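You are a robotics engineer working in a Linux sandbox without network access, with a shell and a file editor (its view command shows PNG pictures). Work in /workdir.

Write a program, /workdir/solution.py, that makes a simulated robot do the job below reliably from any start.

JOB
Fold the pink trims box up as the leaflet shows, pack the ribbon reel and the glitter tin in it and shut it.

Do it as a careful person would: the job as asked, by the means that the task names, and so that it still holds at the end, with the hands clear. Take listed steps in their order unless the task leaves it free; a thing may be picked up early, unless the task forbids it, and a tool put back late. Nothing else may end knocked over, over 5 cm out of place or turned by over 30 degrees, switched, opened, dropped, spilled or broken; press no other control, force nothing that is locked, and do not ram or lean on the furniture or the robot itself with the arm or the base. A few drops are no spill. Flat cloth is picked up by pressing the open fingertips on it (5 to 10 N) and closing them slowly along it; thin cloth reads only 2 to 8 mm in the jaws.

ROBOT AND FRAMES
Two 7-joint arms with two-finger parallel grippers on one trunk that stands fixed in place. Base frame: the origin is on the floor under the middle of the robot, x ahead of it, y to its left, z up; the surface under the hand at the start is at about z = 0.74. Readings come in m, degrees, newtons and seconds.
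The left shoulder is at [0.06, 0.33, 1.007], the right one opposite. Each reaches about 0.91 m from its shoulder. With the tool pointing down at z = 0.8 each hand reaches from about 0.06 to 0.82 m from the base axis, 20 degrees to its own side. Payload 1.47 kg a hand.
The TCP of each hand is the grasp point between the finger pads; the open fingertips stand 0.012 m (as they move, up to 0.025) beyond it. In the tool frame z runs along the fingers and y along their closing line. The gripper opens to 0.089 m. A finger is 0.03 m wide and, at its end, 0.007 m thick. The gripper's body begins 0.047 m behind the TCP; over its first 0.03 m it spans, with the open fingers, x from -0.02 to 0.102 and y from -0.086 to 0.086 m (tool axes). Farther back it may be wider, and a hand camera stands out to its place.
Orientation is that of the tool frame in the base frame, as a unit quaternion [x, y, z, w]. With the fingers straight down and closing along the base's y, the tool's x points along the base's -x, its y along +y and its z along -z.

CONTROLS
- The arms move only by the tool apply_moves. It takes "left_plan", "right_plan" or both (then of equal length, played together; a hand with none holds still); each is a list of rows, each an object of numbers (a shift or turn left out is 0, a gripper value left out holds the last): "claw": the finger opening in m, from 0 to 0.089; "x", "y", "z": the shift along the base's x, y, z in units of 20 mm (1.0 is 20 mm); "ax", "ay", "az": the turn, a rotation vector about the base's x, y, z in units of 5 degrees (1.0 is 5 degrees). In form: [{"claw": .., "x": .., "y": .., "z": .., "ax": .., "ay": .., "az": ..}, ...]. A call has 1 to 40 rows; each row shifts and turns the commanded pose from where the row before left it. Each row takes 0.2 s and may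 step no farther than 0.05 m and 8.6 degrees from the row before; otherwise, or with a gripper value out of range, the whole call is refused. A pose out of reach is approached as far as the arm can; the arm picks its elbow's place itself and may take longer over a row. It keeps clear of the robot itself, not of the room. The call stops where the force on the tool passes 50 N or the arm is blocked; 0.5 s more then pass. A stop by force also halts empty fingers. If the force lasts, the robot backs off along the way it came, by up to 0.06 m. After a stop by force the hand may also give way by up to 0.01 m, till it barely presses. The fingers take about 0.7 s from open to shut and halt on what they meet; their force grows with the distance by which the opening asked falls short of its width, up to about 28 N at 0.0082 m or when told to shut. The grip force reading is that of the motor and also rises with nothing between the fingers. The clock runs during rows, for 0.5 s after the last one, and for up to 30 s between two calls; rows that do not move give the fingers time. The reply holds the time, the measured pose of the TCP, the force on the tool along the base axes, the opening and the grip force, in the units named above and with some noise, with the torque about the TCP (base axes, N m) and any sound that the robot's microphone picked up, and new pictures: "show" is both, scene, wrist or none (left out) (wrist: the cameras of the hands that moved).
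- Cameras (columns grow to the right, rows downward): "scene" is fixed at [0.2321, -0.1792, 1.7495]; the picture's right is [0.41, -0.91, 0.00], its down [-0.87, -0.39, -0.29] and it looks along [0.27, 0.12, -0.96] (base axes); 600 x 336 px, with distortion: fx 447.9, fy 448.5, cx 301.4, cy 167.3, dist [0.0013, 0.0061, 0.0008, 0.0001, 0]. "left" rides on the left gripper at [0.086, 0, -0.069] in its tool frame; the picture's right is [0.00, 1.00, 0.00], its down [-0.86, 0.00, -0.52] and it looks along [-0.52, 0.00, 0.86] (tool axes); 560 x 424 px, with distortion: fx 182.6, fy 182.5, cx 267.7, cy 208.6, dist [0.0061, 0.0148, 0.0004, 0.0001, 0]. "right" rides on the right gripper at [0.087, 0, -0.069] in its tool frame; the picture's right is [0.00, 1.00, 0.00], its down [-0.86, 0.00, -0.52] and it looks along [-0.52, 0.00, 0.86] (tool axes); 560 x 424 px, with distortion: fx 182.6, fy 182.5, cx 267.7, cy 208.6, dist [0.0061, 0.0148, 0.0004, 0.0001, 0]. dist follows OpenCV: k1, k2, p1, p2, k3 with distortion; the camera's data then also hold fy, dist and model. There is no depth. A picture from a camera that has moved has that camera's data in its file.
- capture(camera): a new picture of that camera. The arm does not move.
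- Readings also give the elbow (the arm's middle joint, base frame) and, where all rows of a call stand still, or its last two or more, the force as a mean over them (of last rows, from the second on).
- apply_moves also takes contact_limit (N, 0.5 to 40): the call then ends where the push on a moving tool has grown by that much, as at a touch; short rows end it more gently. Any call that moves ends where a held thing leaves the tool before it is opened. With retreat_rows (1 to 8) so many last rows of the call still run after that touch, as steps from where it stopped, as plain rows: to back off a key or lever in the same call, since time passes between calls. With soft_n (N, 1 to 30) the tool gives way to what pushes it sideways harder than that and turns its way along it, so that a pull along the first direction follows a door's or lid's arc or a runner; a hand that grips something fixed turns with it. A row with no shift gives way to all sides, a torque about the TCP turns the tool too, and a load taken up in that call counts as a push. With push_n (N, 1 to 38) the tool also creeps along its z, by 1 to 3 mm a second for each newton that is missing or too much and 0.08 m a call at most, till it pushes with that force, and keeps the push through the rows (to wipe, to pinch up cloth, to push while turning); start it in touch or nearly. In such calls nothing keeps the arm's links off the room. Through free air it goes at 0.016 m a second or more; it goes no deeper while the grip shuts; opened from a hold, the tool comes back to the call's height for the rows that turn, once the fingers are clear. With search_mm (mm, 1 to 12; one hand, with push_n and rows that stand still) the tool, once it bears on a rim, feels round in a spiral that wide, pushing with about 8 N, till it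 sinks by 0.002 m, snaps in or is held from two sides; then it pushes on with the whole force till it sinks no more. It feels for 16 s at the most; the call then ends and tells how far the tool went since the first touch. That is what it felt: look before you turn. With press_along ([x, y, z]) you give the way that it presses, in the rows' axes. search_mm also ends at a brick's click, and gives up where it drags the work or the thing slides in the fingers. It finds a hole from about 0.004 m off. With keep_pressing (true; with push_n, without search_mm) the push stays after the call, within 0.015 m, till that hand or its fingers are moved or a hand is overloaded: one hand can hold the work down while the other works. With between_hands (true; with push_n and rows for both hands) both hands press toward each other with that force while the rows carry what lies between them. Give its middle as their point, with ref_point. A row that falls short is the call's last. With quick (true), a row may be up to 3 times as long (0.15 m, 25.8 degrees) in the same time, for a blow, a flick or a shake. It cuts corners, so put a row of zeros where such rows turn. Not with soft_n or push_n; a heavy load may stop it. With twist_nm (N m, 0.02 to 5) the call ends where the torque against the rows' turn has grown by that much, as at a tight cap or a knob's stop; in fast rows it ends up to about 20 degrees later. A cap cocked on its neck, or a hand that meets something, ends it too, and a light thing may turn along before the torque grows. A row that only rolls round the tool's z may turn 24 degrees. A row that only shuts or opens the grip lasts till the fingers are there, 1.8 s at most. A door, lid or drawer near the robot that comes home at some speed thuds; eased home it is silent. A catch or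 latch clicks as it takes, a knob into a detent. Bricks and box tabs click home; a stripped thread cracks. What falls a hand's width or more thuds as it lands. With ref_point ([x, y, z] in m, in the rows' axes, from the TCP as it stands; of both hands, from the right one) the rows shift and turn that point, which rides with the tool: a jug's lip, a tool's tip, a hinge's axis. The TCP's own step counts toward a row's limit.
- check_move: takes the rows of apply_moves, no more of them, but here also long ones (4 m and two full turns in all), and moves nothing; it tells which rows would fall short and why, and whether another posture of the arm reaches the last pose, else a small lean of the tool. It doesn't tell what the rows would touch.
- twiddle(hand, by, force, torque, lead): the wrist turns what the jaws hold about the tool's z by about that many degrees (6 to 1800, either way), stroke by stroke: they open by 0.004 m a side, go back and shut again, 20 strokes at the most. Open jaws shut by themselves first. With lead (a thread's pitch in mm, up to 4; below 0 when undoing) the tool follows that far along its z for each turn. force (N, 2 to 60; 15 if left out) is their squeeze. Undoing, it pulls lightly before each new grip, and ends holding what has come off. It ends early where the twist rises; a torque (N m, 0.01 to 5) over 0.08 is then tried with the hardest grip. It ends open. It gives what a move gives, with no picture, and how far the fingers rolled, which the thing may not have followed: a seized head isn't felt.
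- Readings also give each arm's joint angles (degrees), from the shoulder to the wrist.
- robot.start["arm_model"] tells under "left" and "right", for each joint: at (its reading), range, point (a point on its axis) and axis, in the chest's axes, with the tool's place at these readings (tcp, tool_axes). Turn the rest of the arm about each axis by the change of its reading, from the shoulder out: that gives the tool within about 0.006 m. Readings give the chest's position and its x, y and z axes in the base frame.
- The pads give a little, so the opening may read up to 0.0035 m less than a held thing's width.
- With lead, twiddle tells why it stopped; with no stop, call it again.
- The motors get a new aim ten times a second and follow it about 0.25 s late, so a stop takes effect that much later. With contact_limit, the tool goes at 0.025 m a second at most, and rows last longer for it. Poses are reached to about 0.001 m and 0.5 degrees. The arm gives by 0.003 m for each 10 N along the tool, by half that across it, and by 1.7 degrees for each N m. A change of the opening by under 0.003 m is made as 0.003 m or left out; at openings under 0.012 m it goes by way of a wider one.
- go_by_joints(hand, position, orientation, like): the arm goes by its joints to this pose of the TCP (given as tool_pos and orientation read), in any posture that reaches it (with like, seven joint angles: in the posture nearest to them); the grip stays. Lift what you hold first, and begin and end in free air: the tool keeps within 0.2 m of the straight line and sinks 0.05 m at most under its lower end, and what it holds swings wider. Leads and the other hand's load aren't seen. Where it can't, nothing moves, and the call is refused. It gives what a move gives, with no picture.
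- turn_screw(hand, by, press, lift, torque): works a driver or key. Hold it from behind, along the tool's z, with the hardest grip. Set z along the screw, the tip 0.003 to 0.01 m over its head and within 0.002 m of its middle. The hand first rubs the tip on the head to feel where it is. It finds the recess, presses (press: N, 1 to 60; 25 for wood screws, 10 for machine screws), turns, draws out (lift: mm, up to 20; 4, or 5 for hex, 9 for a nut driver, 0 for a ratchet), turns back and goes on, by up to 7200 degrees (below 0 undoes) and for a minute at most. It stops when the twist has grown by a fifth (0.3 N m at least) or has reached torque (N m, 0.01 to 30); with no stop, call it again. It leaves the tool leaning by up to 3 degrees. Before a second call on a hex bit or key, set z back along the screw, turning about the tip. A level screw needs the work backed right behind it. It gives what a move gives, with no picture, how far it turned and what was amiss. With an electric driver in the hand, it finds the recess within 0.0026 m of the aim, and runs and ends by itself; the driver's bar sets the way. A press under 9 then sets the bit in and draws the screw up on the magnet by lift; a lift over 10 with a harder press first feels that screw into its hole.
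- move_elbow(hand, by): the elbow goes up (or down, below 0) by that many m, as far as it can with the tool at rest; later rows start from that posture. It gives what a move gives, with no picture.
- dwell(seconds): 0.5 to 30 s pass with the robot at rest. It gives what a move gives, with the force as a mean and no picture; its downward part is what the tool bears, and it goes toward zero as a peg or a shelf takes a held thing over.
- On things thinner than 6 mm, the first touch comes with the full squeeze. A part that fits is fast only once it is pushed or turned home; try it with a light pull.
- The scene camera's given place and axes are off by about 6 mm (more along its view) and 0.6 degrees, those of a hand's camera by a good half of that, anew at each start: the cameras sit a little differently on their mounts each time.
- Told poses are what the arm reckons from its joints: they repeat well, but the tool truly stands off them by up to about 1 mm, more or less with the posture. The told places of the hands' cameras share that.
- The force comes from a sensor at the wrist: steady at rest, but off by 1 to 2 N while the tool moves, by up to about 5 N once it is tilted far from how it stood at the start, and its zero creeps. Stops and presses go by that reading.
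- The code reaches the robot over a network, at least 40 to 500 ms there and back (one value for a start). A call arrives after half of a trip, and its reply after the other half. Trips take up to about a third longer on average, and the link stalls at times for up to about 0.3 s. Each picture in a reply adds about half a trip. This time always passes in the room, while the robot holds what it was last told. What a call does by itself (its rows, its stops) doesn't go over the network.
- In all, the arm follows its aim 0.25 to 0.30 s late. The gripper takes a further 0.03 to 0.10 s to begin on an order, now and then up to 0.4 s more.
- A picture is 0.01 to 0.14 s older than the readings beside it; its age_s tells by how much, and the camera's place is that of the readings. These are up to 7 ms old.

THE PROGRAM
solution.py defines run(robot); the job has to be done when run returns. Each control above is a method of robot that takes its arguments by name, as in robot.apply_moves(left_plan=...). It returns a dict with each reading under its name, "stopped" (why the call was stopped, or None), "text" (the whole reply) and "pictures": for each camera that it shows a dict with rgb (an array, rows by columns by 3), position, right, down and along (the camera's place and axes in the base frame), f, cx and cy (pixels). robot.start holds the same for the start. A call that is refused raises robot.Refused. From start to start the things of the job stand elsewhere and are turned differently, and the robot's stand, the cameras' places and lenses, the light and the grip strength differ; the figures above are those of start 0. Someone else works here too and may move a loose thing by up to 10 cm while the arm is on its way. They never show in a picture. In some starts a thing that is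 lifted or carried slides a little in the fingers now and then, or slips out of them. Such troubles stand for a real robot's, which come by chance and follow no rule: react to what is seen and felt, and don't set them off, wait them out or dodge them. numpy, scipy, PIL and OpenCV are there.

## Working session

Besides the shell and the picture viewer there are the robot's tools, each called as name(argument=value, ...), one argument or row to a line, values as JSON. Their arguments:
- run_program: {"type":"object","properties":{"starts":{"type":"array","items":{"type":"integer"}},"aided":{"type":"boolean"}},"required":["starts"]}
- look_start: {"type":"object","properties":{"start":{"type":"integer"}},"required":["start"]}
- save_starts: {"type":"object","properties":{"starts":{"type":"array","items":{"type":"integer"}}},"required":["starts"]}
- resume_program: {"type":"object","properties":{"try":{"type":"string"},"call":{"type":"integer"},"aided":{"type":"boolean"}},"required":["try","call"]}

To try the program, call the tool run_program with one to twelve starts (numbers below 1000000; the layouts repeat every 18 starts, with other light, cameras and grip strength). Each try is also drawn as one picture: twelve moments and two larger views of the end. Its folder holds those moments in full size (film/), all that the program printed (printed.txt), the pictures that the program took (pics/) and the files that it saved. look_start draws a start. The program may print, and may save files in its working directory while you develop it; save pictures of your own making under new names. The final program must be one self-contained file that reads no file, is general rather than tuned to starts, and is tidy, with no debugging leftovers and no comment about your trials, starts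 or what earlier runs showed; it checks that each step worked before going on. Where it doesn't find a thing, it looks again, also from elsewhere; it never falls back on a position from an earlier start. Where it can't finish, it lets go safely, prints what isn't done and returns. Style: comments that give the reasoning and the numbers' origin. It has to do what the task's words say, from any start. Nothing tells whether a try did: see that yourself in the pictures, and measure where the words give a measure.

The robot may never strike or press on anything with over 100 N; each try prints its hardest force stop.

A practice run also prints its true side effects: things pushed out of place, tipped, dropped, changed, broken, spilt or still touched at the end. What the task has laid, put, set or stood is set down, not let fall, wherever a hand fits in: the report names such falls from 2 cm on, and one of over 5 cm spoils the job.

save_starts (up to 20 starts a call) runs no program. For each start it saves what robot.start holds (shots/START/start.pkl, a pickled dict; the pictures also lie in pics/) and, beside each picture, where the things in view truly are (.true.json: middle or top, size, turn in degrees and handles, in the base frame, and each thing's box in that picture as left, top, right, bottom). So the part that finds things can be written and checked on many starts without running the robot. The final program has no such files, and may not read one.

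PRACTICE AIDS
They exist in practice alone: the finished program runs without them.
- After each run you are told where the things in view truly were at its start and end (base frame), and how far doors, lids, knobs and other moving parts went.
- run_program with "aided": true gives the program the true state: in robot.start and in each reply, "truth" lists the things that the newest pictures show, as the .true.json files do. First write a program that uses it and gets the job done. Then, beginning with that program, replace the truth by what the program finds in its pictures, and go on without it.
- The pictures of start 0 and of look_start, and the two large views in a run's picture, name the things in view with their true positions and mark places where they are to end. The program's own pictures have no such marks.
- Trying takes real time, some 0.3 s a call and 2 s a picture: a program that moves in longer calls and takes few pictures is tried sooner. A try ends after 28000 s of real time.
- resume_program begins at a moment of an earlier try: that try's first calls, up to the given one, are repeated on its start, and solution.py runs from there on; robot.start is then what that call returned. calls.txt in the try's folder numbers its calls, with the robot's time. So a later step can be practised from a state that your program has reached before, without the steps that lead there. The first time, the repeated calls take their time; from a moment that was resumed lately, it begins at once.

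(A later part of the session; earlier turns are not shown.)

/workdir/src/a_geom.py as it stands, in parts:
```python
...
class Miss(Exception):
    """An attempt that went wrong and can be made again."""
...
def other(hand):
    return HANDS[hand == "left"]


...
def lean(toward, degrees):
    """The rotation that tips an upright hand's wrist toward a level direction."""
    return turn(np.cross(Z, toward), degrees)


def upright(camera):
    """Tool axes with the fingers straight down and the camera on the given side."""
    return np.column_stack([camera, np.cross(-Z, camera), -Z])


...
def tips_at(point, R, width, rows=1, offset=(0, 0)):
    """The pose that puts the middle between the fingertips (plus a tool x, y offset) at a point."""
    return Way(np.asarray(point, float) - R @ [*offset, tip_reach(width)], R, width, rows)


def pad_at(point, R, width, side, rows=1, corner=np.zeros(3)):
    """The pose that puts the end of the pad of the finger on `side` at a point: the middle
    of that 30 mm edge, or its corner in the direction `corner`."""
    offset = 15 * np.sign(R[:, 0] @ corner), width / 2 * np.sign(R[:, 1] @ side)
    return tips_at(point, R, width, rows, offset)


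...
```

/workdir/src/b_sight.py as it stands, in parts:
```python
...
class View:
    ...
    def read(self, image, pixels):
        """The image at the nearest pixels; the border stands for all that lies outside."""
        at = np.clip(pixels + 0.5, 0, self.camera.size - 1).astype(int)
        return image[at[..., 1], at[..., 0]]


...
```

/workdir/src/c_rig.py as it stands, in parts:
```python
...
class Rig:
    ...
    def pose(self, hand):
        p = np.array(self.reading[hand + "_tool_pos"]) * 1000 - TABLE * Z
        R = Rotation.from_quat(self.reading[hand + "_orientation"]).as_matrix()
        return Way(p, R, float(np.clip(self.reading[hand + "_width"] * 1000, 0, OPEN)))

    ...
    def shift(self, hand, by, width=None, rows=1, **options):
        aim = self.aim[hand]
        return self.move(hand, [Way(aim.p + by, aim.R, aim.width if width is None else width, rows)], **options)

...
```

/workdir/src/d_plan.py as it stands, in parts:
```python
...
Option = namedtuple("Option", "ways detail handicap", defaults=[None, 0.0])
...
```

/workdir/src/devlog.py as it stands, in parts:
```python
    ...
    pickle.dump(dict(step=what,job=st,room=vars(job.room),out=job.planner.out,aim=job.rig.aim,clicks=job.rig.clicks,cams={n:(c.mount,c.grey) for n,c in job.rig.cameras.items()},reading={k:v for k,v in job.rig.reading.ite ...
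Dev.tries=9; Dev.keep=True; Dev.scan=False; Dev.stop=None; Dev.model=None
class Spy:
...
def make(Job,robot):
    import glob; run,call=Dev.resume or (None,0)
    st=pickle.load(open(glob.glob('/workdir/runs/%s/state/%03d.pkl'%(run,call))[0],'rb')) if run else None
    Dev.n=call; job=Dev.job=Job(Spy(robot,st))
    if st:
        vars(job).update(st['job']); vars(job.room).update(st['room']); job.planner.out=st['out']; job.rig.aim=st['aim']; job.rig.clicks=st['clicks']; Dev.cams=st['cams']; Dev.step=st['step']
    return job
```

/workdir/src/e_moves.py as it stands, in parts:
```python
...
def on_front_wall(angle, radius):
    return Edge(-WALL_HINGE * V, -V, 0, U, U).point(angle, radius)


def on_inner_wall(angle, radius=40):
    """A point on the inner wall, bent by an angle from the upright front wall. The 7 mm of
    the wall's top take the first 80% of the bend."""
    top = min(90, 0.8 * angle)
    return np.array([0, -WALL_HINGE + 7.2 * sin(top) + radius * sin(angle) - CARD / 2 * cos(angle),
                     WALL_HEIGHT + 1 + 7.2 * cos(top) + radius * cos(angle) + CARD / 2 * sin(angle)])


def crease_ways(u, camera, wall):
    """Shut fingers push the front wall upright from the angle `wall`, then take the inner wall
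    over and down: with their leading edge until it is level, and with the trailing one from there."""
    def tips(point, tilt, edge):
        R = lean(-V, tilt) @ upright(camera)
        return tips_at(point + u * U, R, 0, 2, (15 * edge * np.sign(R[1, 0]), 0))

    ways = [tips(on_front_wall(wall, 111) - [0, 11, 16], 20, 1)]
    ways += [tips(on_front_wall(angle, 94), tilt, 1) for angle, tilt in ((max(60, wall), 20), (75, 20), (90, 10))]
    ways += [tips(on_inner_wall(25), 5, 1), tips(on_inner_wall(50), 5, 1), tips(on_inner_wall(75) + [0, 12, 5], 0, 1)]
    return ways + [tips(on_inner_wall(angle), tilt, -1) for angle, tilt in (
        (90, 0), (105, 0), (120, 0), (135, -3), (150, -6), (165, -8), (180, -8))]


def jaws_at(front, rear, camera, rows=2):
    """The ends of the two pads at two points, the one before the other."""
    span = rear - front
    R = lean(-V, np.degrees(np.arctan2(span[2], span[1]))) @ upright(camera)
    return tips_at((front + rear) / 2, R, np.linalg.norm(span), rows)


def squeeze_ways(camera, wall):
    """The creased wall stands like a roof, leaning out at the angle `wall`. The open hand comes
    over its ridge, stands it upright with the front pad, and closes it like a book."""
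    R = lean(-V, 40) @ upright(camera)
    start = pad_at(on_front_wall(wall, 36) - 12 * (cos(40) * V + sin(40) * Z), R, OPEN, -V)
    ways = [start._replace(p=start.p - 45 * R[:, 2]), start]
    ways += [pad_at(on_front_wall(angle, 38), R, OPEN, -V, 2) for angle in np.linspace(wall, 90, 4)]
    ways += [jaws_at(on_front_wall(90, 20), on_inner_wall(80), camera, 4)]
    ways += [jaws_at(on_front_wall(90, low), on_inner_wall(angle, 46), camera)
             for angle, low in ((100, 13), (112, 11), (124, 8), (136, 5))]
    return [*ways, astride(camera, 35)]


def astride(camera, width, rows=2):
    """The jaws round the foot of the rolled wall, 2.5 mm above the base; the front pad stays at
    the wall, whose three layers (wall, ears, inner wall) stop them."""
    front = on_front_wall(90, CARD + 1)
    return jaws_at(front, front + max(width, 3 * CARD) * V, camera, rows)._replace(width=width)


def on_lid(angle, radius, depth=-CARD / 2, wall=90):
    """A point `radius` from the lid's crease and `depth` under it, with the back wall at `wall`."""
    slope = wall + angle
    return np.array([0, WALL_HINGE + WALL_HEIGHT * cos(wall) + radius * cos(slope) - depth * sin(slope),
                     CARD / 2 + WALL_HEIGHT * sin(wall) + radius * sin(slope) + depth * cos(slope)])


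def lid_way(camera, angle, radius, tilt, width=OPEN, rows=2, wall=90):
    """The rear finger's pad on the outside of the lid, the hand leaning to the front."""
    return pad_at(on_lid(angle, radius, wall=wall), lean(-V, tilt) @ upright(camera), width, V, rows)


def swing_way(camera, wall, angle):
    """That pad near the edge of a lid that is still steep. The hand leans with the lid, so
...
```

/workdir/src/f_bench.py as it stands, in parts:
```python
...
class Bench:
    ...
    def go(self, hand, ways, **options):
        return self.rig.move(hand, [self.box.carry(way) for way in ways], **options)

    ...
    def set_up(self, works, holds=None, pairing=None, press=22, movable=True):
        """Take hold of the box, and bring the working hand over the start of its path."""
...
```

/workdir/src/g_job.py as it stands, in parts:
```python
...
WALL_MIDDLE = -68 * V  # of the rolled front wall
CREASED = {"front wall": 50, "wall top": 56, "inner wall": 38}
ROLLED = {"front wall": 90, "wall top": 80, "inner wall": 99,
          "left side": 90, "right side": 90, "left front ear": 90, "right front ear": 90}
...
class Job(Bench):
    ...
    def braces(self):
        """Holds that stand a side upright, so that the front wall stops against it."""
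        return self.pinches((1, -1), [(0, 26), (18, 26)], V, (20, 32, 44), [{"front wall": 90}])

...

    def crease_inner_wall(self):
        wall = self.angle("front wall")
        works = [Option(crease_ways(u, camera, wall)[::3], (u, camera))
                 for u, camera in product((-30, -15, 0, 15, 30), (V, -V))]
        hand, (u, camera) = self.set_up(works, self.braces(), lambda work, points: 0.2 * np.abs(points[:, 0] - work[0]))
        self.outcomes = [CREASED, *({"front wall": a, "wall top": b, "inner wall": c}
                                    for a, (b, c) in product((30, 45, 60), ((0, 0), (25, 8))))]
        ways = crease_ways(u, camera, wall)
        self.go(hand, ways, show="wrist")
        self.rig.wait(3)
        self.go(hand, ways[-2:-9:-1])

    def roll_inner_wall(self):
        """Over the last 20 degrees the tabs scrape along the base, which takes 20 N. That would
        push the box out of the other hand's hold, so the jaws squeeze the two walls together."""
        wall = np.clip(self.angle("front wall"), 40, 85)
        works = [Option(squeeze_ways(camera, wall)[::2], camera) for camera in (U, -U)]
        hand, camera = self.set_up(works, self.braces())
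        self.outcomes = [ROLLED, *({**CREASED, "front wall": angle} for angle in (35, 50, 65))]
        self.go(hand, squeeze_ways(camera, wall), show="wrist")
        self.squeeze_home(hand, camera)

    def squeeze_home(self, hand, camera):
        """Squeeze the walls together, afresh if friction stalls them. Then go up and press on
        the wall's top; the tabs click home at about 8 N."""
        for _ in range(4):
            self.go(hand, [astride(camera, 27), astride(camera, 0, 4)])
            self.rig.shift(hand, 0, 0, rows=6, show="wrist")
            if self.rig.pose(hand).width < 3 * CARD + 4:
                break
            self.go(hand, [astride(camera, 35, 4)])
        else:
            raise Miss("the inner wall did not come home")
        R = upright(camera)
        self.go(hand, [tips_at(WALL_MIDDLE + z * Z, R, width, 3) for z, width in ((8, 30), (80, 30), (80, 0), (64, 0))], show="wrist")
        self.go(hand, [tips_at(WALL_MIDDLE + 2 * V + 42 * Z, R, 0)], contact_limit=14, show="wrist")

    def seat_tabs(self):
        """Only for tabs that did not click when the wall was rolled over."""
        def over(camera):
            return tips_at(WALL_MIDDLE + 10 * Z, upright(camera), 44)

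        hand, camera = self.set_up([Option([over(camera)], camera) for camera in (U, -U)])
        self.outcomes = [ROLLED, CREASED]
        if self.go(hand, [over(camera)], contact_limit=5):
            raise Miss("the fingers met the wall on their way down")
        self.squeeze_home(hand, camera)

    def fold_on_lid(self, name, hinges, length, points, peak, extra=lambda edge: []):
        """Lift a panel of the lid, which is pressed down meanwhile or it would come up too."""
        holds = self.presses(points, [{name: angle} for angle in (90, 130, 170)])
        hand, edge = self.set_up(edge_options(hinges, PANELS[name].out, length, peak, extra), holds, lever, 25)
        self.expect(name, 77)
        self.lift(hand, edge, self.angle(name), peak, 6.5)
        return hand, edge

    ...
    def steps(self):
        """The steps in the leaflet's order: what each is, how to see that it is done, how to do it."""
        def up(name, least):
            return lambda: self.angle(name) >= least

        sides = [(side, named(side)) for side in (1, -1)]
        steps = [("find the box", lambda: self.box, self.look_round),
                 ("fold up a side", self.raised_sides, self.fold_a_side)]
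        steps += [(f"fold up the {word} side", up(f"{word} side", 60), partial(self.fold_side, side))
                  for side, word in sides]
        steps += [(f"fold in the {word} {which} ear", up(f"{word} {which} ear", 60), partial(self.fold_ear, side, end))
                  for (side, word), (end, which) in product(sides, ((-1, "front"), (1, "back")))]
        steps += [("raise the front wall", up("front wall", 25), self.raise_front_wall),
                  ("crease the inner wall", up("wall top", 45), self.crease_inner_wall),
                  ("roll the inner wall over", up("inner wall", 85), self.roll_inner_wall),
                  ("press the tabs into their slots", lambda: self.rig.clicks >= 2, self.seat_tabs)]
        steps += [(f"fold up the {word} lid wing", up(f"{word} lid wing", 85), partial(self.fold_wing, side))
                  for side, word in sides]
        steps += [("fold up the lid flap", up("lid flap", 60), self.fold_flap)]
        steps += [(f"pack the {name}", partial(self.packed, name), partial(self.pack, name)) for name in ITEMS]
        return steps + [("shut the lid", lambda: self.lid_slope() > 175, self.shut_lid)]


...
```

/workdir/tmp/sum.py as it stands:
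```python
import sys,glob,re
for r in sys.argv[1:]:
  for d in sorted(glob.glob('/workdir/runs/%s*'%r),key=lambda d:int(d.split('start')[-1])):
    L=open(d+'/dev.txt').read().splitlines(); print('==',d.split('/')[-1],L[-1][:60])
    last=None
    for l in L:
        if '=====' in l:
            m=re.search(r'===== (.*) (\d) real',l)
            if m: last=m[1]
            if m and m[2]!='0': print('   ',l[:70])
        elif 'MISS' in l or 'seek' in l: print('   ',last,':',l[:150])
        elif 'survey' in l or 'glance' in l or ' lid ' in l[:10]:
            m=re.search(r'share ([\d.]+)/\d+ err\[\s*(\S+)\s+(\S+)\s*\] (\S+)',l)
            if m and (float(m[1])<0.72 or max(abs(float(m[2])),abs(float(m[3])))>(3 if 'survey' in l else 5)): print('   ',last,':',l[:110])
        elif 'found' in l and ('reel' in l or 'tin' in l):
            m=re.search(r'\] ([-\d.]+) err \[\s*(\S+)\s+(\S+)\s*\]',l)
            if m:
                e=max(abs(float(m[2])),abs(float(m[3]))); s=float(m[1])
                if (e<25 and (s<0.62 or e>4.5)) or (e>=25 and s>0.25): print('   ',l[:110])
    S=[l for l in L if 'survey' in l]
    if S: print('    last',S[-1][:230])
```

```bash
cd /workdir; python tmp/sum.py 058 | cut -c1-170; for s in 3 9; do awk '/roll the inner wall over 0/,/roll the inner wall over 2/' runs/058_start$s/dev.txt | grep -v jump| cut -c1-200 | sed 's/LBE=[0-9]* //; s/RBE=[0-9]* //' | grep -E "FW=|MISS|stopped" | head -14; done
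```

```text
== 058_start1 #316 ===== end real 626 sim 717
    roll the inner wall over : #249 MISS the left hand was stopped: stopped in row 28 (left hand): the force on the tool passed its limit at 50 N (the readings are from a
    #259 ===== roll the inner wall over 1 real 520 sim 598
    roll the inner wall over : #283 MISS the inner wall did not come home
    #293 ===== roll the inner wall over 2 real 587 sim 668
    roll the inner wall over : #305 MISS the left hand was stopped: stopped in row 28 (left hand): the force on the tool passed its limit at 53 N (the readings are from a
    #315 ===== roll the inner wall over 3 real 625 sim 713
    last #315 survey 602 -141 177.6 share 0.92/472 err[-0.3  0.5] 0.0 | FW=47/52 WT=52/40 IW=36/43 RS=76/76 RBE=87/87 RFE=83/86 LS=77/77 LBE=89/88 LFE=80/84 | best 50/56/
== 058_start3 #305 ===== end real 575 sim 642
    crease the inner wall : #212 glance 524 -75 213.8 share 0.87/155 err[-0.7 -9.5] 0.3
    roll the inner wall over : #252 MISS the left hand was stopped: stopped in row 27 (left hand): the force on the tool passed its limit at 56 N (the readings are from a
    #262 ===== roll the inner wall over 1 real 502 sim 557
    roll the inner wall over : #273 MISS the left hand was stopped: stopped in row 27 (left hand): the force on the tool passed its limit at 58 N (the readings are from a
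    #283 ===== roll the inner wall over 2 real 539 sim 598
    roll the inner wall over : #294 MISS the left hand was stopped: stopped in row 27 (left hand): the force on the tool passed its limit at 58 N (the readings are from a
    #304 ===== roll the inner wall over 3 real 573 sim 639
    last #304 survey 535 34 180.6 share 0.97/441 err[-1.1 -1.4] 0.2 | FW=46/52 WT=54/36 IW=32/43 RS=77/77 RBE=83/81 RFE=80/79 LS=79/78 LBE=88/89 LFE=78/87 | best 50/56/38
== 058_start5 #454 ===== end real 902 sim 1052
    fold up the right lid wing : #269 glance 452 -126 400.9 share 0.63/165 err[-2.8  0.5] -0.1
    fold up the lid flap : #345 glance 461 -209 360.3 share 0.65/151 err[-0.1  0.5] 0.0
    #406 found ribbon reel in box [ 491. -132.    0.] 0.21 err [ 3. -1.] true z 12 tilt 0
    #406 ===== pack the ribbon reel 1 real 848 sim 969
    pack the ribbon reel : #409 seek ribbon reel [ 492.5 -109.1    0. ] 0.49
    pack the ribbon reel : #421 glance 458 -110 321.5 share 0.66/107 err[0.1 0.1] 0.1
    #429 found ribbon reel in box [ 491.3 -131.6    0. ] 0.23 err [ 3.3 -1.6] true z 12 tilt 0
    #429 ===== pack the ribbon reel 2 real 874 sim 1007
    pack the ribbon reel : #432 seek ribbon reel [ 492.9 -107.6    0. ] 0.49
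    #453 found ribbon reel in box [ 490.7 -132.1    0. ] 0.21 err [ 2.7 -1.1] true z 12 tilt 0
    #453 ===== pack the ribbon reel 3 real 901 sim 1048
    last #453 survey 459 -110 321.5 share 0.93/363 err[0.4 1.4] 0.3 | FW=86/90 WT=79/81 IW=98/98 LF=78/? RS=88/89 RLW=97/? RBE=88/86 RFE=90/90 LS=89/89 LLW=98/99 LBE=89/8
== 058_start8 #308 ===== end real 638 sim 732
    fold up the left side : #59 MISS the left arm found no way: it found no way there; nothing moved
    #64 ===== fold up the left side 1 real 135 sim 157
    roll the inner wall over : #256 MISS the left hand was stopped: stopped in row 25 (left hand): the force on the tool passed its limit at 54 N (the readings are from a
    #266 ===== roll the inner wall over 1 real 554 sim 633
    roll the inner wall over : #277 MISS the left hand was stopped: stopped in row 25 (left hand): the force on the tool passed its limit at 57 N (the readings are from a
    #287 ===== roll the inner wall over 2 real 594 sim 679
    roll the inner wall over : #298 MISS the left hand was stopped: stopped in row 25 (left hand): the force on the tool passed its limit at 53 N (the readings are from a
    #307 ===== roll the inner wall over 3 real 636 sim 728
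    last #307 survey 449 23 140.2 share 0.97/454 err[-0.   1.5] -0.2 | FW=46/52 WT=52/41 IW=34/39 RS=76/77 RBE=89/87 RFE=78/82 LS=79/78 LBE=89/87 LFE=80/84 | best 50/56/3
== 058_start9 #329 ===== end real 620 sim 691
    crease the inner wall : #223 glance 514 -233 180.4 share 0.93/155 err[ 0.3 -5.9] 0.5
    roll the inner wall over : #249 MISS the left hand was stopped: stopped in row 6 (left hand): the arm was blocked; the commanded pose is now the measured one
    #259 ===== roll the inner wall over 1 real 492 sim 562
    roll the inner wall over : #283 MISS the inner wall did not come home
    #293 ===== roll the inner wall over 2 real 556 sim 625
    roll the inner wall over : #318 MISS the inner wall did not come home
    #328 ===== roll the inner wall over 3 real 618 sim 689
    last #328 survey 514 -237 180.3 share 0.97/458 err[0.6 0.8] 0.2 | FW=48/52 WT=55/45 IW=37/45 RS=75/76 RBE=87/88 RFE=80/79 LS=79/78 LBE=88/87 LFE=81/86 | best 50/56/38
== 058_start12 #328 ===== end real 697 sim 800
    find the box : #3 seek box [ 426.2 -247.4   47.9] 0.77
    find the box : #5 seek leaflet [979.6  -7.2  -9.3] 0.50
    #86 ===== fold up the left side 1 real 187 sim 224
    roll the inner wall over : #263 MISS the left hand was stopped: stopped in row 27 (left hand): the force on the tool passed its limit at 56 N (the readings are from a
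    #273 ===== roll the inner wall over 1 real 583 sim 676
    roll the inner wall over : #284 MISS the left hand was stopped: stopped in row 27 (left hand): the force on the tool passed its limit at 55 N (the readings are from a
    #294 ===== roll the inner wall over 2 real 624 sim 724
    roll the inner wall over : #317 MISS the inner wall did not come home
    #327 ===== roll the inner wall over 3 real 695 sim 796
    last #327 survey 435 -147 176.3 share 0.91/344 err[-0.7  1.3] 0.1 | FW=49/52 WT=53/46 IW=37/42 RS=78/77 RBE=87/85 RFE=78/80 LS=77/77 LBE=88/89 LFE=81/88 | best 50/56/
#241 survey 531 31 179.8 share 0.97/446 err[-1.5 -1.2] 0.1 | FW=45/48 WT=60/? IW=35/35 RS=77/77 RBE=83/82 RFE=79/80 LS=78/78 LBE=88/89 LFE=79/78
#252   l tip[ -4.3 -44.7  45.3] e[-4.4  2.6 36.8] F[ 2.  -4.7  6.7] w48 FW=91 IW=77 LFE=111 LS=90 RFE=102 RS=81 WT=22 :: stopped in row 27 (left hand): the force on the tool passed its l
#252 MISS the left hand was stopped: stopped in row 27 (left hand): the force on the tool passed its limit at 56 N (the readings are from after the stop); the commanded pose is now the measured one
#253   l tip[ -1.9 -43.1 105.9] e[  2.5   1.4 -37.7] F[ 1.1 -0.4  0. ] w34 :: stopped in row 3 (left hand): the held thing left the tool; the commanded pose is now the measured one
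#262 survey 532 32 179.9 share 0.98/439 err[-1.  -1.3] 0.2 | FW=46/51 WT=55/41 IW=33/40 RS=77/77 RBE=83/81 RFE=79/79 LS=78/78 LBE=89/89 LFE=81/82 | best 50/56/38:1029 35/56/38:942 65/56/38:768
#273   l tip[ -4.  -45.2  46.1] e[-4.1  1.4 37.4] F[-0.3 -4.7  4.1] w48 FW=91 IW=75 LFE=111 LLW=1 LS=90 RFE=101 RS=81 WT=22 :: stopped in row 27 (left hand): the force on the tool passed
#273 MISS the left hand was stopped: stopped in row 27 (left hand): the force on the tool passed its limit at 58 N (the readings are from after the stop); the commanded pose is now the measured one
#274   l tip[ -1.3 -44.  108.8] e[  2.8   0.8 -40. ] F[ 1.1 -0.3 -0.1] w34 :: stopped in row 3 (left hand): the held thing left the tool; the commanded pose is now the measured one
#283 survey 533 33 180.1 share 0.98/437 err[-0.8 -1.2] 0.3 | FW=46/52 WT=54/38 IW=34/42 RS=77/77 RBE=83/81 RFE=79/79 LS=78/78 LBE=89/89 LFE=81/85 | best 50/56/38:1066 35/56/38:961 65/56/38:807
#248   l tip[ -2.8 -40.8  40.6] e[-2.5 13.7 31.5] F[ 1.7  5.3 33.4] w60 FW=91 IW=79 LFE=101 LS=84 RFE=122 RS=91 WT=28
#249   l tip[ -2.5 -48.1  43.5] e[-2.1 18.1 36.2] F[ 0.9 -4.7  4. ] w47 :: stopped in row 6 (left hand): the arm was blocked; the commanded pose is now the measured one
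#249 MISS the left hand was stopped: stopped in row 6 (left hand): the arm was blocked; the commanded pose is now the measured one
#250   l tip[ -1.1 -47.2 109.2] e[  1.3   1.3 -26.6] F[ 0.1  0.1 -0.4] w0 :: stopped in row 3 (left hand): the held thing left the tool; the commanded pose is now the measured one
#259 survey 517 -239 179.6 share 0.96/463 err[0.  0.4] 0.1 | FW=47/52 WT=55/44 IW=38/45 RS=75/76 RBE=88/88 RFE=80/79 LS=78/78 LBE=88/87 LFE=79/78 | best 50/56/38:1129 35/56/38:975 65/56/38:904
#271   l tip[ -2.5 -54.9  15.5] e[-2.3  0.4  7.4] F[ 0.8 -4.3  9.8] w55 FW=89 IW=58 LFE=90 LS=90 RFE=105 RS=82 WT=38
#273   l tip[ -1.6 -64.6  16.1] e[-1.6  3.6  8.8] F[ 0.7  0.1 10. ] w48 FW=84 IW=61 LFE=89 LS=90 RFE=98 RS=83 WT=41
#276   l tip[ -2.  -65.7  15.1] e[-2.   2.6  8.4] F[ 0.3 -1.1  9.6] w43 FW=83 IW=57 LFE=89 LS=90 RFE=97 RS=86 WT=53
#279   l tip[ -1.7 -65.   13.6] e[-1.6  3.3  7.2] F[-0.6  1.   7.5] w40 FW=86 IW=58 LFE=89 LS=90 RFE=89 RS=86 WT=63
#282   l tip[ -1.3 -65.4  11.9] e[-1.4  2.9  5.5] F[-1.2  1.4  6.1] w40 FW=87 IW=61 LFE=89 LS=90 RFE=89 RS=86 WT=67
#283 MISS the inner wall did not come home
#284   l tip[  0.1 -54.9  92.1] e[  0.2   0.6 -36.8] F[0.5 0.1 0.2] w34 :: stopped in row 3 (left hand): the held thing left the tool; the commanded pose is now the measured one
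#293 survey 515 -239 179.9 share 0.95/459 err[0.2 1.2] 0.1 | FW=47/52 WT=57/49 IW=38/45 RS=75/76 RBE=88/88 RFE=81/79 LS=79/78 LBE=87/87 LFE=82/82 | best 50/56/38:1267 35/56/38:1036 65/56/38:1017
```

```bash
cd /workdir; awk '/crease the inner wall 0/,/fold up the right lid wing 0/' runs/058_start5/dev.txt | grep -v jump| cut -c1-200 | sed 's/LBE=[0-9]* //; s/RBE=[0-9]* //' | grep -E "FW=|MISS|stopped|plan"; for s in 1 3 8 9 12; do awk '/crease the inner wall 0/,/roll the inner wall over 0/' runs/058_start$s/dev.txt | grep -v jump| cut -c1-200 | sed 's/LBE=[0-9]* //; s/RBE=[0-9]* //' | grep -E "tip.*FW=|MISS|stopped|plan"; done; ls runs/058_start*/state | tr '\n' ' '
```

```text
#216 plan right  score 8 spare 25 hold [91.5 18.  26. ] z[  0. -34. -94.] x[  0.  94. -34.]
#228   r tip[ 30.9 -39.8  14.2] e[0.8 7.9 2.1] F[-2.1 10.4  4.8] w0 FW=89 IW=64 LFE=90 LS=90 RFE=90 RS=90 WT=96
#239 survey 456 -125 401.1 share 0.93/450 err[-0.4 -0.3] 0.2 | FW=44/50 WT=59/55 IW=38/36 RS=78/78 RBE=87/87 RFE=78/80 LS=76/75 LBE=88/88 LFE=79/83 | best 50/56/38:0 60/25/8:-877 45/25/8:-1702
#239 plan right  score 25 spare 30 hold [-91.5   0.   26. ] z[  0. -34. -94.] x[  0.  94. -34.]
#251   r tip[  0.  -53.6   8.3] e[ 0.  -0.9  2.5] F[ 0.4 -1.  -0.3] w36 FW=88 IW=79 LFE=90 LS=90 RFE=89 RS=87 WT=70 :: stopped in row 28 (right hand): the held thing left the tool; the c
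#252   r tip[  0.1 -55.5   6.3] e[ 0.4 -0.   0.8] F[0.  0.8 1.4] w36 FW=88 IW=78 LFE=90 LS=90 RFE=89 RS=88 WT=71
#254   r tip[  0.1 -68.    5.7] e[0.2 0.5 0.1] F[-0.3  2.4 -0.1] w9 FW=90 IW=110 LFE=90 LS=90 RFE=90 RS=88 WT=70 tilt1
#255   r tip[  0.7 -68.4  63.9] e[ 0.6 -0.2  0. ] F[-0.1 -0.   0. ] w0 FW=90 IW=108 LFE=90 LS=90 RFE=90 RS=88 WT=71
#256   r tip[  0.6 -67.8  56.8] e[ 0.5 -1.8 14.9] F[-0.8  0.   1.3] w0 FW=90 IW=98 LFE=90 LS=90 RFE=90 RS=89 WT=81 :: heard: click, click stopped in row 1 (right hand): TOUCH
#265 survey 453 -125 401.0 share 0.94/412 err[-1.1 -0.4] 0.0 | FW=87/90 WT=79/81 IW=98/98 RS=88/89 RBE=88/86 RFE=90/90 LS=91/90 LBE=88/88 LFE=90/90 | best 90/80/99/90/90/90/90:0 65/56/38:-1261 35/56/3
#214 plan left  score 19 spare 35 hold [91.5 18.  26. ] z[  0. -53. -85.] x[  0.  85. -53.]
#226   l tip[ 32.4 -39.4  16.2] e[2.5 8.2 4.1] F[0.8 6.4 3. ] w0 FW=90 IW=62 LFE=90 LS=90 RFE=90 RS=90 WT=97
#202 plan left  score 7 spare 28 hold [-91.5  18.   26. ] z[  0. -53. -85.] x[  0.  85. -53.]
#214   l tip[-30.7 -38.2  20.6] e[-0.5  9.2  8.5] F[-2.4 12.4  6.8] w0 FW=89 IW=64 LFE=90 LS=90 RFE=90 RS=90 WT=96
#222 plan left  score 5 spare 23 hold [-91.5  18.   26. ] z[  0. -34. -94.] x[  0.  94. -34.]
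#234   l tip[-30.2 -39.1  14. ] e[0.1 8.8 1.7] F[4.  7.2 4.2] w0 FW=90 IW=60 LFE=90 LS=90 RFE=91 RS=91 WT=97
#213 plan left  score 6 spare 21 hold [91.5 18.  26. ] z[  0. -34. -94.] x[  0.  94. -34.]
#225   l tip[ 32.6 -38.7  19.5] e[2.7 8.7 7.3] F[-0.2 10.8  5.3] w0 FW=89 IW=63 LFE=90 LS=90 RFE=90 RS=90 WT=97
#229 plan left  score 18 spare 34 hold [-91.5  18.   26. ] z[  0. -53. -85.] x[  0.  85. -53.]
#241   l tip[-30.  -40.5  16.2] e[0.1 7.2 4. ] F[-2.   6.6  3.2] w0 FW=89 IW=64 LFE=90 LS=90 RFE=90 RS=90 WT=96
runs/058_start1/state: 000.pkl 027.pkl 054.pkl 082.pkl 104.pkl 127.pkl 164.pkl 187.pkl 214.pkl 237.pkl 259.pkl 293.pkl 315.pkl  runs/058_start12/state: 000.pkl 033.pkl 058.pkl 086.pkl 113.pkl 136.pkl 159.pkl 182.pkl 205.pkl 229.pkl 252.pkl 273.pkl 294.pkl 327.pkl  runs/058_start3/state: 000.pkl 027.pkl 056.pkl 083.pkl 106.pkl 129.pkl 152.pkl 175.pkl 202.pkl 225.pkl 262.pkl 283.pkl 304.pkl  runs/058_start5/state: 000.pkl 027.pkl 053.pkl 081.pkl 121.pkl 144.pkl 167.pkl 190.pkl 216.pkl 239.pkl 265.pkl 311.pkl 341.pkl 385.pkl 406.pkl 429.pkl 453.pkl  runs/058_start8/state: 000.pkl 027.pkl 054.pkl 064.pkl 091.pkl 130.pkl 152.pkl 174.pkl 196.pkl 222.pkl 245.pkl 266.pkl 287.pkl 307.pkl  runs/058_start9/state: 000.pkl 027.pkl 054.pkl 096.pkl 118.pkl 141.pkl 164.pkl 187.pkl 213.pkl 236.pkl 259.pkl 293.pkl 328.pkl 
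```

```bash
cd /workdir; grep -H "===== crease" runs/058*/dev.txt; grep -E "=====" runs/058_start12/dev.txt | head -8;  awk '/fold up the left side 0/,/fold up the left side 1/' runs/058_start12/dev.txt | grep -v jump| cut -c1-200 | tail -22
```

```text
runs/058_start1/dev.txt:#214 ===== crease the inner wall 0 real 432 sim 499
runs/058_start12/dev.txt:#229 ===== crease the inner wall 0 real 489 sim 571
runs/058_start3/dev.txt:#202 ===== crease the inner wall 0 real 396 sim 436
runs/058_start5/dev.txt:#216 ===== crease the inner wall 0 real 443 sim 518
runs/058_start8/dev.txt:#222 ===== crease the inner wall 0 real 459 sim 528
runs/058_start9/dev.txt:#213 ===== crease the inner wall 0 real 406 sim 469
#0 ===== find the box 0 real 0 sim 0
#33 ===== fold up a side 0 real 64 sim 84
#58 ===== fold up the left side 0 real 122 sim 151
#86 ===== fold up the left side 1 real 187 sim 224
#113 ===== fold in the right front ear 0 real 252 sim 298
#136 ===== fold in the right back ear 0 real 303 sim 352
#159 ===== fold in the left front ear 0 real 351 sim 408
#182 ===== fold in the left back ear 0 real 398 sim 464
#58 plan right hinge[-91.5 -25. ] along[ 0. -1.] cam[ 0. -1.] score 27 spare 35 hold [30.  0.  3.] z[-35. -60. -72.] x[-93.  12.  35.]
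#60   l tip[ 169.  -481.4  218.2] e[-0.4 -0.   0.5] F[-0.1  0.1  0.1] w0
#62 glance 429 -143 174.9 share 0.92/92 err[-1.6  0.1] -0.2
#63   l tip[15.8 -2.2 73.5] e[-0.8 -0.   0.2] F[-0.6 -0.8  0.7] w0
#64   l tip[16.3 -2.2 14.3] e[-0.3  0.   0.1] F[-0.6 -0.5  0.7] w0
#65   l tip[15.9 -1.1  9.7] e[-0.8  1.2 -4.7] F[ 5.3 -5.6 20.6] w0
#66   l tip[15.9 -1.1  9.7] e[-2.6  2.5  0.1] F[-0.3 -1.1 19.9] w0
#67   r tip[151.3 431.  230. ] e[-0.3 -0.   0.1] F[-0.   0.1  0.2] w89
#69 glance 429 -144 175.1 share 0.96/136 err[-1.6  1.2] 0.0
#70   r tip[-108.1  -29.7  115.3] e[-0.3 -1.1  0.5] F[-0.3  0.3  0.3] w89
#71   r tip[-111.3  -29.4   64.1] e[-0.6 -0.7  0.7] F[0.1 0.2 0.6] w89
#72   r tip[-111.1  -28.7   17. ] e[-0.3 -0.1  0.6] F[-0.1  0.1  0.3] w89
#73   r tip[-109.3  -29.4    9.6] e[-0.6 -0.7  0.6] F[0.3 0.3 1.3] w89
#74   r tip[-100.6  -28.9   10. ] e[-2.8 -0.1  0.8] F[-4.   0.1  0.8] w89
#75   r tip[-100.5  -28.8   10.2] e[-3.6 -0.1  1. ] F[-6.3 -0.   0. ] w89
#76   r tip[-21.5 -25.2  55.7] e[-0.7 -0.2  0.5] F[-0.1  1.1 -0.1] w89
#78   r tip[-73.7 -24.9  56.6] e[0.1 0.1 0.2] F[0.2 0.8 0.2] w89
#79   r tip[-73.8 -25.2 127.6] e[-0.  -0.2 -0. ] F[0.1 0.9 0.2] w89
#81   l tip[ 19.3  -5.  100. ] e[  3.   -3.8 -12.3] F[-0.6 -0.7  0.8] w0
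#84   l tip[ 169.7 -480.5  230.4] e[-0.4  0.4  0.5] F[-0.1 -0.3  0.2] w89
#86 survey 428 -144 175.2 share 0.90/337 err[-0.8  0.9] 0.1 | RS=77/77 | best 0:1966 10:1925 20:1900
#86 ===== fold up the left side 1 real 187 sim 224
```

```bash
cd /workdir; python - <<'EOF'
p='src/e_moves.py'; s=open(p).read()
old=s[s.index('def crease_ways('):s.index('def on_lid(')]
new='''def jaws_at(front, rear, camera, rows=2):
    """The ends of the two pads at two points, the one before the other."""
    span = rear - front
    R = lean(-V, np.degrees(np.arctan2(span[2], span[1]))) @ upright(camera)
    return tips_at((front + rear) / 2, R, np.linalg.norm(span), rows)


def creasing_ways(camera, wall):
    """Shut fingers push the straight front wall upright from the angle `wall`, and take the inner
    wall over the ears. Let go, all would spring back; so the rear finger stays on the inner wall
    while the front one opens, passes over the top and comes down before the front wall."""
    def shut(point, angle, tilt):
        # The shut fingers are 10 mm thick at their end, and 22 mm from 6 mm above it.
        facing = np.array([0, -cos(angle), sin(angle)])
        clear = max(5 * abs(cos(angle + tilt)), 11 * abs(cos(angle + tilt)) - 6 * abs(sin(angle + tilt)))
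        return tips_at(point + clear * facing, lean(-V, tilt) @ upright(camera), 0, 2)

    ways = [shut(on_front_wall(wall, 111) - [0, 11, 16], -20, 20)]
    ways += [shut(on_front_wall(angle, 94), angle - 90, tilt) for angle, tilt in ((max(60, wall), 20), (75, 20), (90, 10))]
    ways += [shut(on_inner_wall(angle, 39), angle, tilt) for angle, tilt in (
        (25, 5), (50, 5), (70, 0), (90, 0), (105, 0), (120, 0), (135, -4), (150, -8), (150, -8), (135, -12), (122, -17), (110, -22))]
    return ways + [pad_at(on_inner_wall(110, 37), lean(-V, tilt) @ upright(camera), width, V, 2) for tilt, width in (
        (-22, 14), (-22, 26), (-22, 38), (-22, 50), (-20, 60), (-5, 60), (10, 60), (25, 58))]


def roof_ways(camera, wall):
    """For a wall that was creased before and stands like a roof, leaning out at the angle `wall`:
    the open hand comes over its ridge and stands it upright with the front pad."""
    R = lean(-V, 40) @ upright(camera)
    start = pad_at(on_front_wall(wall, 36) - 12 * (cos(40) * V + sin(40) * Z), R, OPEN, -V)
    ways = [start._replace(p=start.p - 45 * R[:, 2]), start]
    ways += [pad_at(on_front_wall(angle, 38), R, OPEN, -V, 4) for angle in np.linspace(wall, 90, 4)]
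    return ways + [jaws_at(on_front_wall(90, low), on_inner_wall(angle), camera, 8)
                   for angle, low in ((55, 26), (80, 20), (100, 13))]


def closing_ways(camera):
    """The jaws close the two walls like a book."""
    return [*(jaws_at(on_front_wall(90, low), on_inner_wall(angle, radius), camera, 3)
              for angle, radius, low in ((112, 39, 12), (124, 41, 9), (136, 44, 5))), astride(camera, 35, 3)]


def astride(camera, width, rows=2):
    """The jaws round the foot of the rolled wall, 2.5 mm above the base; the front pad stays at
    the wall, whose three layers (wall, ears, inner wall) stop them."""
    front = on_front_wall(90, CARD + 1)
    return jaws_at(front, front + max(width, 3 * CARD) * V, camera, rows)._replace(width=width)


def beside(ways, u):
    """The same poses, farther along the front wall."""
    return [way._replace(p=way.p + u * U) for way in ways]


'''
s=s.replace(old,new); open(p,'w').write(s)

p='src/g_job.py'; s=open(p).read()
old=s[s.index('    def crease_inner_wall(self):'):s.index('    def fold_on_lid(')]
new='''    def roll_inner_wall(self):
        """Over the last 20 degrees the tabs scrape along the base, which takes 20 N. That would
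        push the box out of the other hand's hold, so the jaws squeeze the two walls together."""
        opening = roof_ways if self.angle("wall top") > 40 else creasing_ways
        wall = np.clip(self.angle("front wall"), 30, 85)
        works = [Option(ways[::3], (u, camera, ways)) for u, camera in product((-20, 0, 20), (U, -U))
                 for ways in [beside(opening(camera, wall) + closing_ways(camera), u)]]
        hand, (u, camera, ways) = self.set_up(works, self.braces())
        self.outcomes = [ROLLED, *({"front wall": a, "wall top": b, "inner wall": c}
                                   for a, (b, c) in product((35, 50, 65), ((0, 0), (25, 8), (54, 38))))]
        if Dev.slow:  #DEV
            for way in ways:  #DEV
                self.go(hand, [way], show="wrist")  #DEV
            ways = ways[-1:]  #DEV
        self.go(hand, ways, show="wrist")
        self.squeeze_home(hand, camera, u)

    def squeeze_home(self, hand, camera, u):
        """Squeeze the walls together, afresh if friction stalls them. Then go up and press on
        the wall's top; the tabs click home at about 8 N."""
        for _ in range(4):
            self.go(hand, beside([astride(camera, 27), astride(camera, 0, 4)], u))
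            self.rig.shift(hand, 0, 0, rows=6, show="wrist")
            if self.rig.pose(hand).width < 3 * CARD + 4:
                break
            self.go(hand, beside([astride(camera, 35, 4)], u))
        else:
            raise Miss("the inner wall did not come home")
        R, foot = upright(camera), WALL_MIDDLE + u * U
        self.go(hand, [tips_at(foot + z * Z, R, width, 3) for z, width in ((8, 30), (80, 30), (80, 0))])
        self.go(hand, [tips_at(WALL_MIDDLE + 64 * Z, R, 0)], show="wrist")
        self.go(hand, [tips_at(WALL_MIDDLE + 2 * V + 42 * Z, R, 0)], contact_limit=14, show="wrist")

    def seat_tabs(self):
        """Only for tabs that did not click when the wall was rolled over."""
        def over(camera):
            return tips_at(WALL_MIDDLE + 10 * Z, upright(camera), 44)

        hand, camera = self.set_up([Option([over(camera)], camera) for camera in (U, -U)])
        self.outcomes = [ROLLED, CREASED]
        if self.go(hand, [over(camera)], contact_limit=5):
            raise Miss("the fingers met the wall on their way down")
        self.squeeze_home(hand, camera, 0)

'''
s=s.replace(old,new)
s=s.replace('''                  ("crease the inner wall", up("wall top", 45), self.crease_inner_wall),
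''','')
open(p,'w').write(s)
p='src/devlog.py'; s=open(p).read()
s=s.replace("Dev.tries=9;","Dev.slow=False; Dev.tries=9;").replace("Dev.step=st['step']","Dev.step=st['step'].replace('crease the inner wall','roll the inner wall over')")
open(p,'w').write(s)
EOF
cat > solution.py <<'EOF'
import sys; sys.path.insert(0,'/workdir/src')
from g_job import *
Dev.tries=1; Dev.slow=True; Dev.stop='wing'
Dev.resume=('058_start9',213)
EOF
```

```text
(no output)
```

resume_program(
  try="058_start9",
  call=213,
  aided=true,
)

```text
start 9: the program ran to its end; ended at 581 s after 72 calls; force stops 0; side effects: none; picture: runs/059_start9/film.png
truly, at the start (base frame, m): pink trims box middle [0.664, -0.196, 0.741], turned 168.0 degrees; ribbon reel middle [0.541, 0.086, 0.755], turned 130.0 degrees; pink trims box inside top [0.663, -0.198, 0.743], turned 168.0 degrees; glitter tin middle [0.472, 0.028, 0.754], turned 130.0 degrees; pink trims box right back ear middle [0.528, -0.267, 0.741], turned to 0.0 degrees (shut 90.0, open 0.0); pink trims box right lid wing middle [0.518, -0.364, 0.741], turned to 0.0 degrees (shut 90.0, open 0.0); pink trims box right side middle [0.548, -0.171, 0.741], turned to -0.0 degrees (shut 90.0, open 0.0); pink trims box back wall middle [0.643, -0.292, 0.741], turned to -0.0 degrees (shut 90.0, open 0.0); pink trims box lid middle [0.624, -0.383, 0.741], turned to 0.0 degrees (shut 90.0, open 0.0); ribbon board middle [0.507, 0.057, 0.743], turned 130.0 degrees; pink trims box lid flap middle [0.605, -0.47, 0.741], turned to 0.0 degrees (shut 90.0, open 0.0); pink trims box right front ear middle [0.569, -0.076, 0.741], turned to -0.0 degrees (shut 90.0, open 0.0); pink trims box left lid wing middle [0.727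, -0.409, 0.741], turned to 0.0 degrees (shut 90.0, open 0.0); pink trims box left back ear middle [0.759, -0.316, 0.741], turned to 0.0 degrees (shut 90.0, open 0.0); pink trims box front wall middle [0.685, -0.1, 0.741], turned to -0.0 degrees (shut 90.0, open 0.0); pink trims box left side middle [0.779, -0.221, 0.741], turned to -0.0 degrees (shut 90.0, open 0.0)
truly, at the end (base frame, m): pink trims box middle [0.564, -0.154, 0.742], turned 160.0 degrees; ribbon reel middle [0.541, 0.086, 0.755], turned 130.0 degrees; pink trims box inside top [0.564, -0.155, 0.743], turned 160.0 degrees; glitter tin middle [0.472, 0.028, 0.754], turned 130.0 degrees; pink trims box lid flap middle [0.467, -0.416, 0.741], turned to 0.0 degrees (shut 90.0, open 0.0); pink trims box right lid wing middle [0.396, -0.299, 0.742], turned to 0.1 degrees (shut 90.0, open 0.0); pink trims box lid middle [0.498, -0.333, 0.741], turned to 0.0 degrees (shut 90.0, open 0.0); ribbon board middle [0.507, 0.057, 0.743], turned 130.0 degrees
truly, parts that move: pink trims box right back ear turns from 90 (shut) to 0 (open) degrees: 0 at the start, 0 to 153.5 on the way, 88.3 at the end; pink trims box right lid wing turns from 90 (shut) to 0 (open) degrees: 0 at the start, 0 to 0.2 on the way, 0.1 at the end; pink trims box right side turns from 90 (shut) to 0 (open) degrees: -0 at the start, -0 to 127 on the way, 90 at the end; pink trims box back wall turns from 90 (shut) to 0 (open) degrees: -0 at the start, -0.2 to 0.5 on the way, -0.1 at the end; pink trims box lid turns from 90 (shut) to 0 (open) degrees: 0 at the start, -0.1 to 0.1 on the way, 0 at the end; pink trims box lid flap turns from 90 (shut) to 0 (open) degrees: 0 at the start, 0 to 0 on the way, 0 at the end; pink trims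 box right front ear turns from 90 (shut) to 0 (open) degrees: -0 at the start, -0 to 137.1 on the way, 89.6 at the end; pink trims box left lid wing turns from 90 (shut) to 0 (open) degrees: 0 at the start, 0 to 0.2 on the way, 0.2 at the end
Stopped: dev stop. Not done: fold up the right lid wing; fold up the left lid wing; fold up the lid flap; pack the ribbon reel; pack the glitter tin; shut the lid.
```

```bash
cd /workdir; cat > tmp/sh.sh <<'EOF'
#!/bin/bash
# sh.sh run from to
awk "/$2/,/$3/" /workdir/runs/$1/dev.txt | grep -v jump | sed 's/LBE=[0-9]* //; s/RBE=[0-9]* //; s/; the commanded pose is now the measured one//; s/the force on the tool passed its limit at/LIMIT/; s/(the readings are from after the stop)//; s/stopped in row/row/; s/the held thing left the tool/LEFT/; s/ (left hand)//; s/ (right hand)//' | cut -c1-${4:-170}
EOF
chmod +x tmp/sh.sh; tmp/sh.sh 059_start9 "roll the inner" "wing 0" | grep -E "FW=|MISS|row|plan|place"
```

```text
#213   place [ 519. -165.  180.] spare 1, here 0
#213   place [ 519. -150.  200.] spare 0, here 0
#213   place [ 519. -210.  180.] spare 0, here 0
#213   place [ 564. -165.  180.] spare 0, here 0
#213   place [ 564. -135.  200.] spare 0, here 0
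#213   place [ 609. -135.  180.] spare 0, here 0
#213   place [654. -90. 180.] spare 0, here 0
#213   place [ 519. -195.  160.] spare 6, here 0
#213   place [ 519. -195.  200.] spare 0, here 0
#213   place [ 564. -150.  160.] spare 18, here 0
#213   place [ 519. -165.  140.] spare 18, here 0
#213   place [ 519. -165.  220.] spare 0, here 0
#213   place [ 564. -120.  140.] spare 13, here 0
#213   place [ 564. -120.  220.] spare 0, here 0
#213 plan left  score 35 spare 35
#228 survey 564 -151 160.2 share 0.96/405 err[0.2 1.2] 0.1 | FW=36/31 WT=-/12 RS=75/76 RBE=88/88 RFE=79/79 LS=78/78 LBE=88/87 LFE=81/78
#228 plan left  score 13 spare 17 hold [91.5 18.  26. ] z[  0. -53. -85.] x[  0.  85. -53.]
#240   l tip[  19.6 -179.1   50.7] e[-0.5  0.8 -0.1] F[ 0.   0.  -1.4] w0 FW=30 IW=1 LFE=78 RFE=85 RS=90 WT=12
#241   l tip[  19.9 -128.7   77.3] e[-0.  -0.4  0.1] F[ 0.6 -0.7 -2.2] w0 FW=56 IW=3 LFE=79 RFE=88 RS=90 WT=15
#242   l tip[  20.5 -107.5   89.6] e[ 0.6 -0.1  0.4] F[ 0.5 -1.1 -2.4] w0 FW=68 IW=3 LFE=83 LS=75 RFE=88 RS=90 WT=16
#243   l tip[ 20.1 -83.5  96. ] e[ 0.  -0.8  0.5] F[-0.1 -1.3 -0.5] w0 FW=81 IW=4 LFE=87 LS=75 RFE=89 RS=90 WT=18
#244   l tip[ 19.9 -59.7 100.8] e[-0.1  0.   1. ] F[ 0.1 -1.   0.5] w0 FW=90 IW=5 LFE=93 LS=75 RFE=90 RS=90 WT=19
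#245   l tip[ 19.2 -41.7  88.1] e[-0.7 -1.8 -0.1] F[ 0.2 -3.2  1.3] w0 FW=91 IW=13 LFE=98 LS=76 RFE=90 RS=90 WT=36
#246   l tip[ 19.3 -31.4  75.6] e[-0.7 -1.3  0.9] F[ 0.4 -2.9  2.8] w0 FW=91 IW=13 LFE=104 LS=79 RFE=90 RS=90 WT=54
#247   l tip[ 18.6 -26.4  61.1] e[-1.4 -0.8  3.2] F[-0.4 -2.3  4.3] w0 FW=91 IW=14 LFE=108 LS=85 RFE=90 RS=90 WT=71
#248   l tip[ 18.8 -25.8  50.7] e[-1.1  0.2  3. ] F[-0.  -1.1  4.6] w0 FW=90 IW=13 LFE=101 LS=90 RFE=90 RS=90 WT=86
#249   l tip[ 18.5 -27.   42.1] e[-1.4  1.6  3.8] F[-0.  -0.5  5. ] w0 FW=90 IW=13 LFE=93 LS=90 RFE=90 RS=90 WT=97
#250   l tip[ 18.9 -30.   34.2] e[-1.   3.3  4. ] F[0.5 1.2 5.5] w0 FW=90 IW=24 LFE=92 LS=90 RFE=90 RS=90 WT=98
#251   l tip[ 19.7 -34.9  27.7] e[-0.   4.1  3.9] F[0.1 2.5 4.9] w0 FW=90 IW=36 LFE=91 LS=90 RFE=90 RS=90 WT=98
#252   l tip[ 19.7 -35.   27.6] e[0.  4.  3.8] F[-0.2  2.5  4.5] w0 FW=90 IW=36 LFE=90 LS=90 RFE=90 RS=90 WT=98
#253   l tip[ 20.2 -31.3  30.5] e[0.1 2.3 0.9] F[0.2 2.  3.2] w0 FW=90 IW=30 LFE=90 LS=90 RFE=90 RS=90 WT=97
#254   l tip[ 19.9 -28.9  36.7] e[-0.1  0.7  0.7] F[0.5 2.  2.6] w0 FW=87 IW=26 LFE=89 LS=90 RFE=90 RS=90 WT=94
#255   l tip[ 18.7 -29.   42.7] e[-1.3 -2.2  0.1] F[ 0.7 -2.8  3. ] w0 FW=87 IW=25 LFE=89 LS=89 RFE=89 RS=90 WT=89 tilt1
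#256   l tip[ 20.6 -34.9  46.3] e[0.5 0.5 0.5] F[0.3 3.  2.4] w14 FW=86 IW=26 LFE=89 LS=89 RFE=89 RS=90 WT=86
#257   l tip[ 19.7 -40.1  48.6] e[-0.3  0.9  0.5] F[0.3 3.  2.7] w26 FW=86 IW=25 LFE=89 LS=89 RFE=89 RS=90 WT=86
#258   l tip[ 19.8 -46.   51.1] e[-0.1  0.7  0.6] F[1.1 2.9 2.8] w38 FW=86 IW=25 LFE=89 LS=89 RFE=89 RS=90 WT=87
#259   l tip[ 20.2 -51.8  53. ] e[0.3 0.3 0.4] F[0.4 2.7 2. ] w50 FW=86 IW=26 LFE=89 LS=89 RFE=89 RS=90 WT=86
#260   l tip[ 20.1 -56.6  53.8] e[0.2 0.6 0.2] F[0.1 3.1 2.6] w60 FW=86 IW=26 LFE=89 LS=89 RFE=89 RS=90 WT=86
#261   l tip[ 20.1 -59.5  46.1] e[ 0.2 -0.5  0.3] F[-1.   1.6  1.7] w60 FW=86 IW=26 LFE=89 LS=89 RFE=89 RS=90 WT=86
#262   l tip[ 19.7 -57.4  39.5] e[-0.2  1.1  1.4] F[0.3 1.7 0.7] w60 FW=86 IW=25 LFE=89 LS=89 RFE=89 RS=90 WT=85
#263   l tip[ 19.9 -54.6  31.4] e[0.  0.7 0.4] F[ 0.4  1.1 -0.4] w57 FW=86 IW=26 LFE=89 LS=89 RFE=89 RS=90 WT=86
#264   l tip[ 20.  -51.6  27.7] e[ 0.  -1.1  0.2] F[ 0.9 -1.8 -1.6] w54 FW=87 IW=27 LFE=89 LS=88 RFE=89 RS=90 WT=86 :: row 3: LEFT
#265   l tip[ 20.  -51.2  27.7] e[ 0.1 -0.9  0.2] F[ 0.  -2.1 -2.5] w54 FW=87 IW=27 LFE=89 LS=89 RFE=89 RS=90 WT=86
#266   l tip[ 18.8 -51.5  25.4] e[-1.2 -1.   3.7] F[-0.1 -2.1 -2.4] w48 FW=88 IW=29 LFE=90 LS=89 RFE=90 RS=90 WT=91 :: row 3: LEFT
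#267   l tip[ 18.7 -51.1  24. ] e[-1.3  0.1  2.5] F[-0.6 -1.1  1.3] w48 FW=88 IW=29 LFE=91 LS=89 RFE=90 RS=90 WT=93
#268   l tip[ 19.  -52.1  18.9] e[-0.9  0.7  3.7] F[ 0.5 -0.4  3.2] w44 FW=88 IW=34 LFE=90 LS=90 RFE=90 RS=90 WT=97
#269   l tip[ 19.5 -55.5   8.9] e[-0.3 -0.   3.3] F[ 1.2 -1.5  5.7] w36 FW=89 IW=54 LFE=90 LS=90 RFE=90 RS=90 WT=98
#270   l tip[ 19.8 -55.    8. ] e[-0.1  0.5  2.4] F[-0.2 -0.4  4. ] w36 FW=89 IW=53 LFE=90 LS=90 RFE=90 RS=90 WT=97
#272   l tip[ 19.7 -68.5   7.3] e[-0.2 -0.1  1.8] F[ 0.9 -0.3  4. ] w9 FW=90 IW=108 LFE=90 LS=88 RFE=90 RS=90 WT=72
#274   l tip[ -0.7 -67.8  64.6] e[-0.6  0.2  0.6] F[0.6 0.2 0.4] w0 FW=90 IW=101 LFE=90 LS=89 RFE=90 RS=90 WT=78
#275   l tip[ -0.3 -67.1  57. ] e[-0.4 -1.1 15. ] F[-0.2 -0.1  1. ] w0 FW=90 IW=96 LFE=90 LS=89 RFE=90 RS=90 WT=83 :: heard: click, click row 1: TOUCH
#284 survey 565 -154 159.6 share 0.90/446 err[-1.   0.1] -0.1 | FW=88/90 WT=80/83 IW=99/96 RS=89/90 RBE=86/88 RFE=86/? LS=90/89 LBE=88/87 LFE=86/90 | best 90/80/99/90/90/
```

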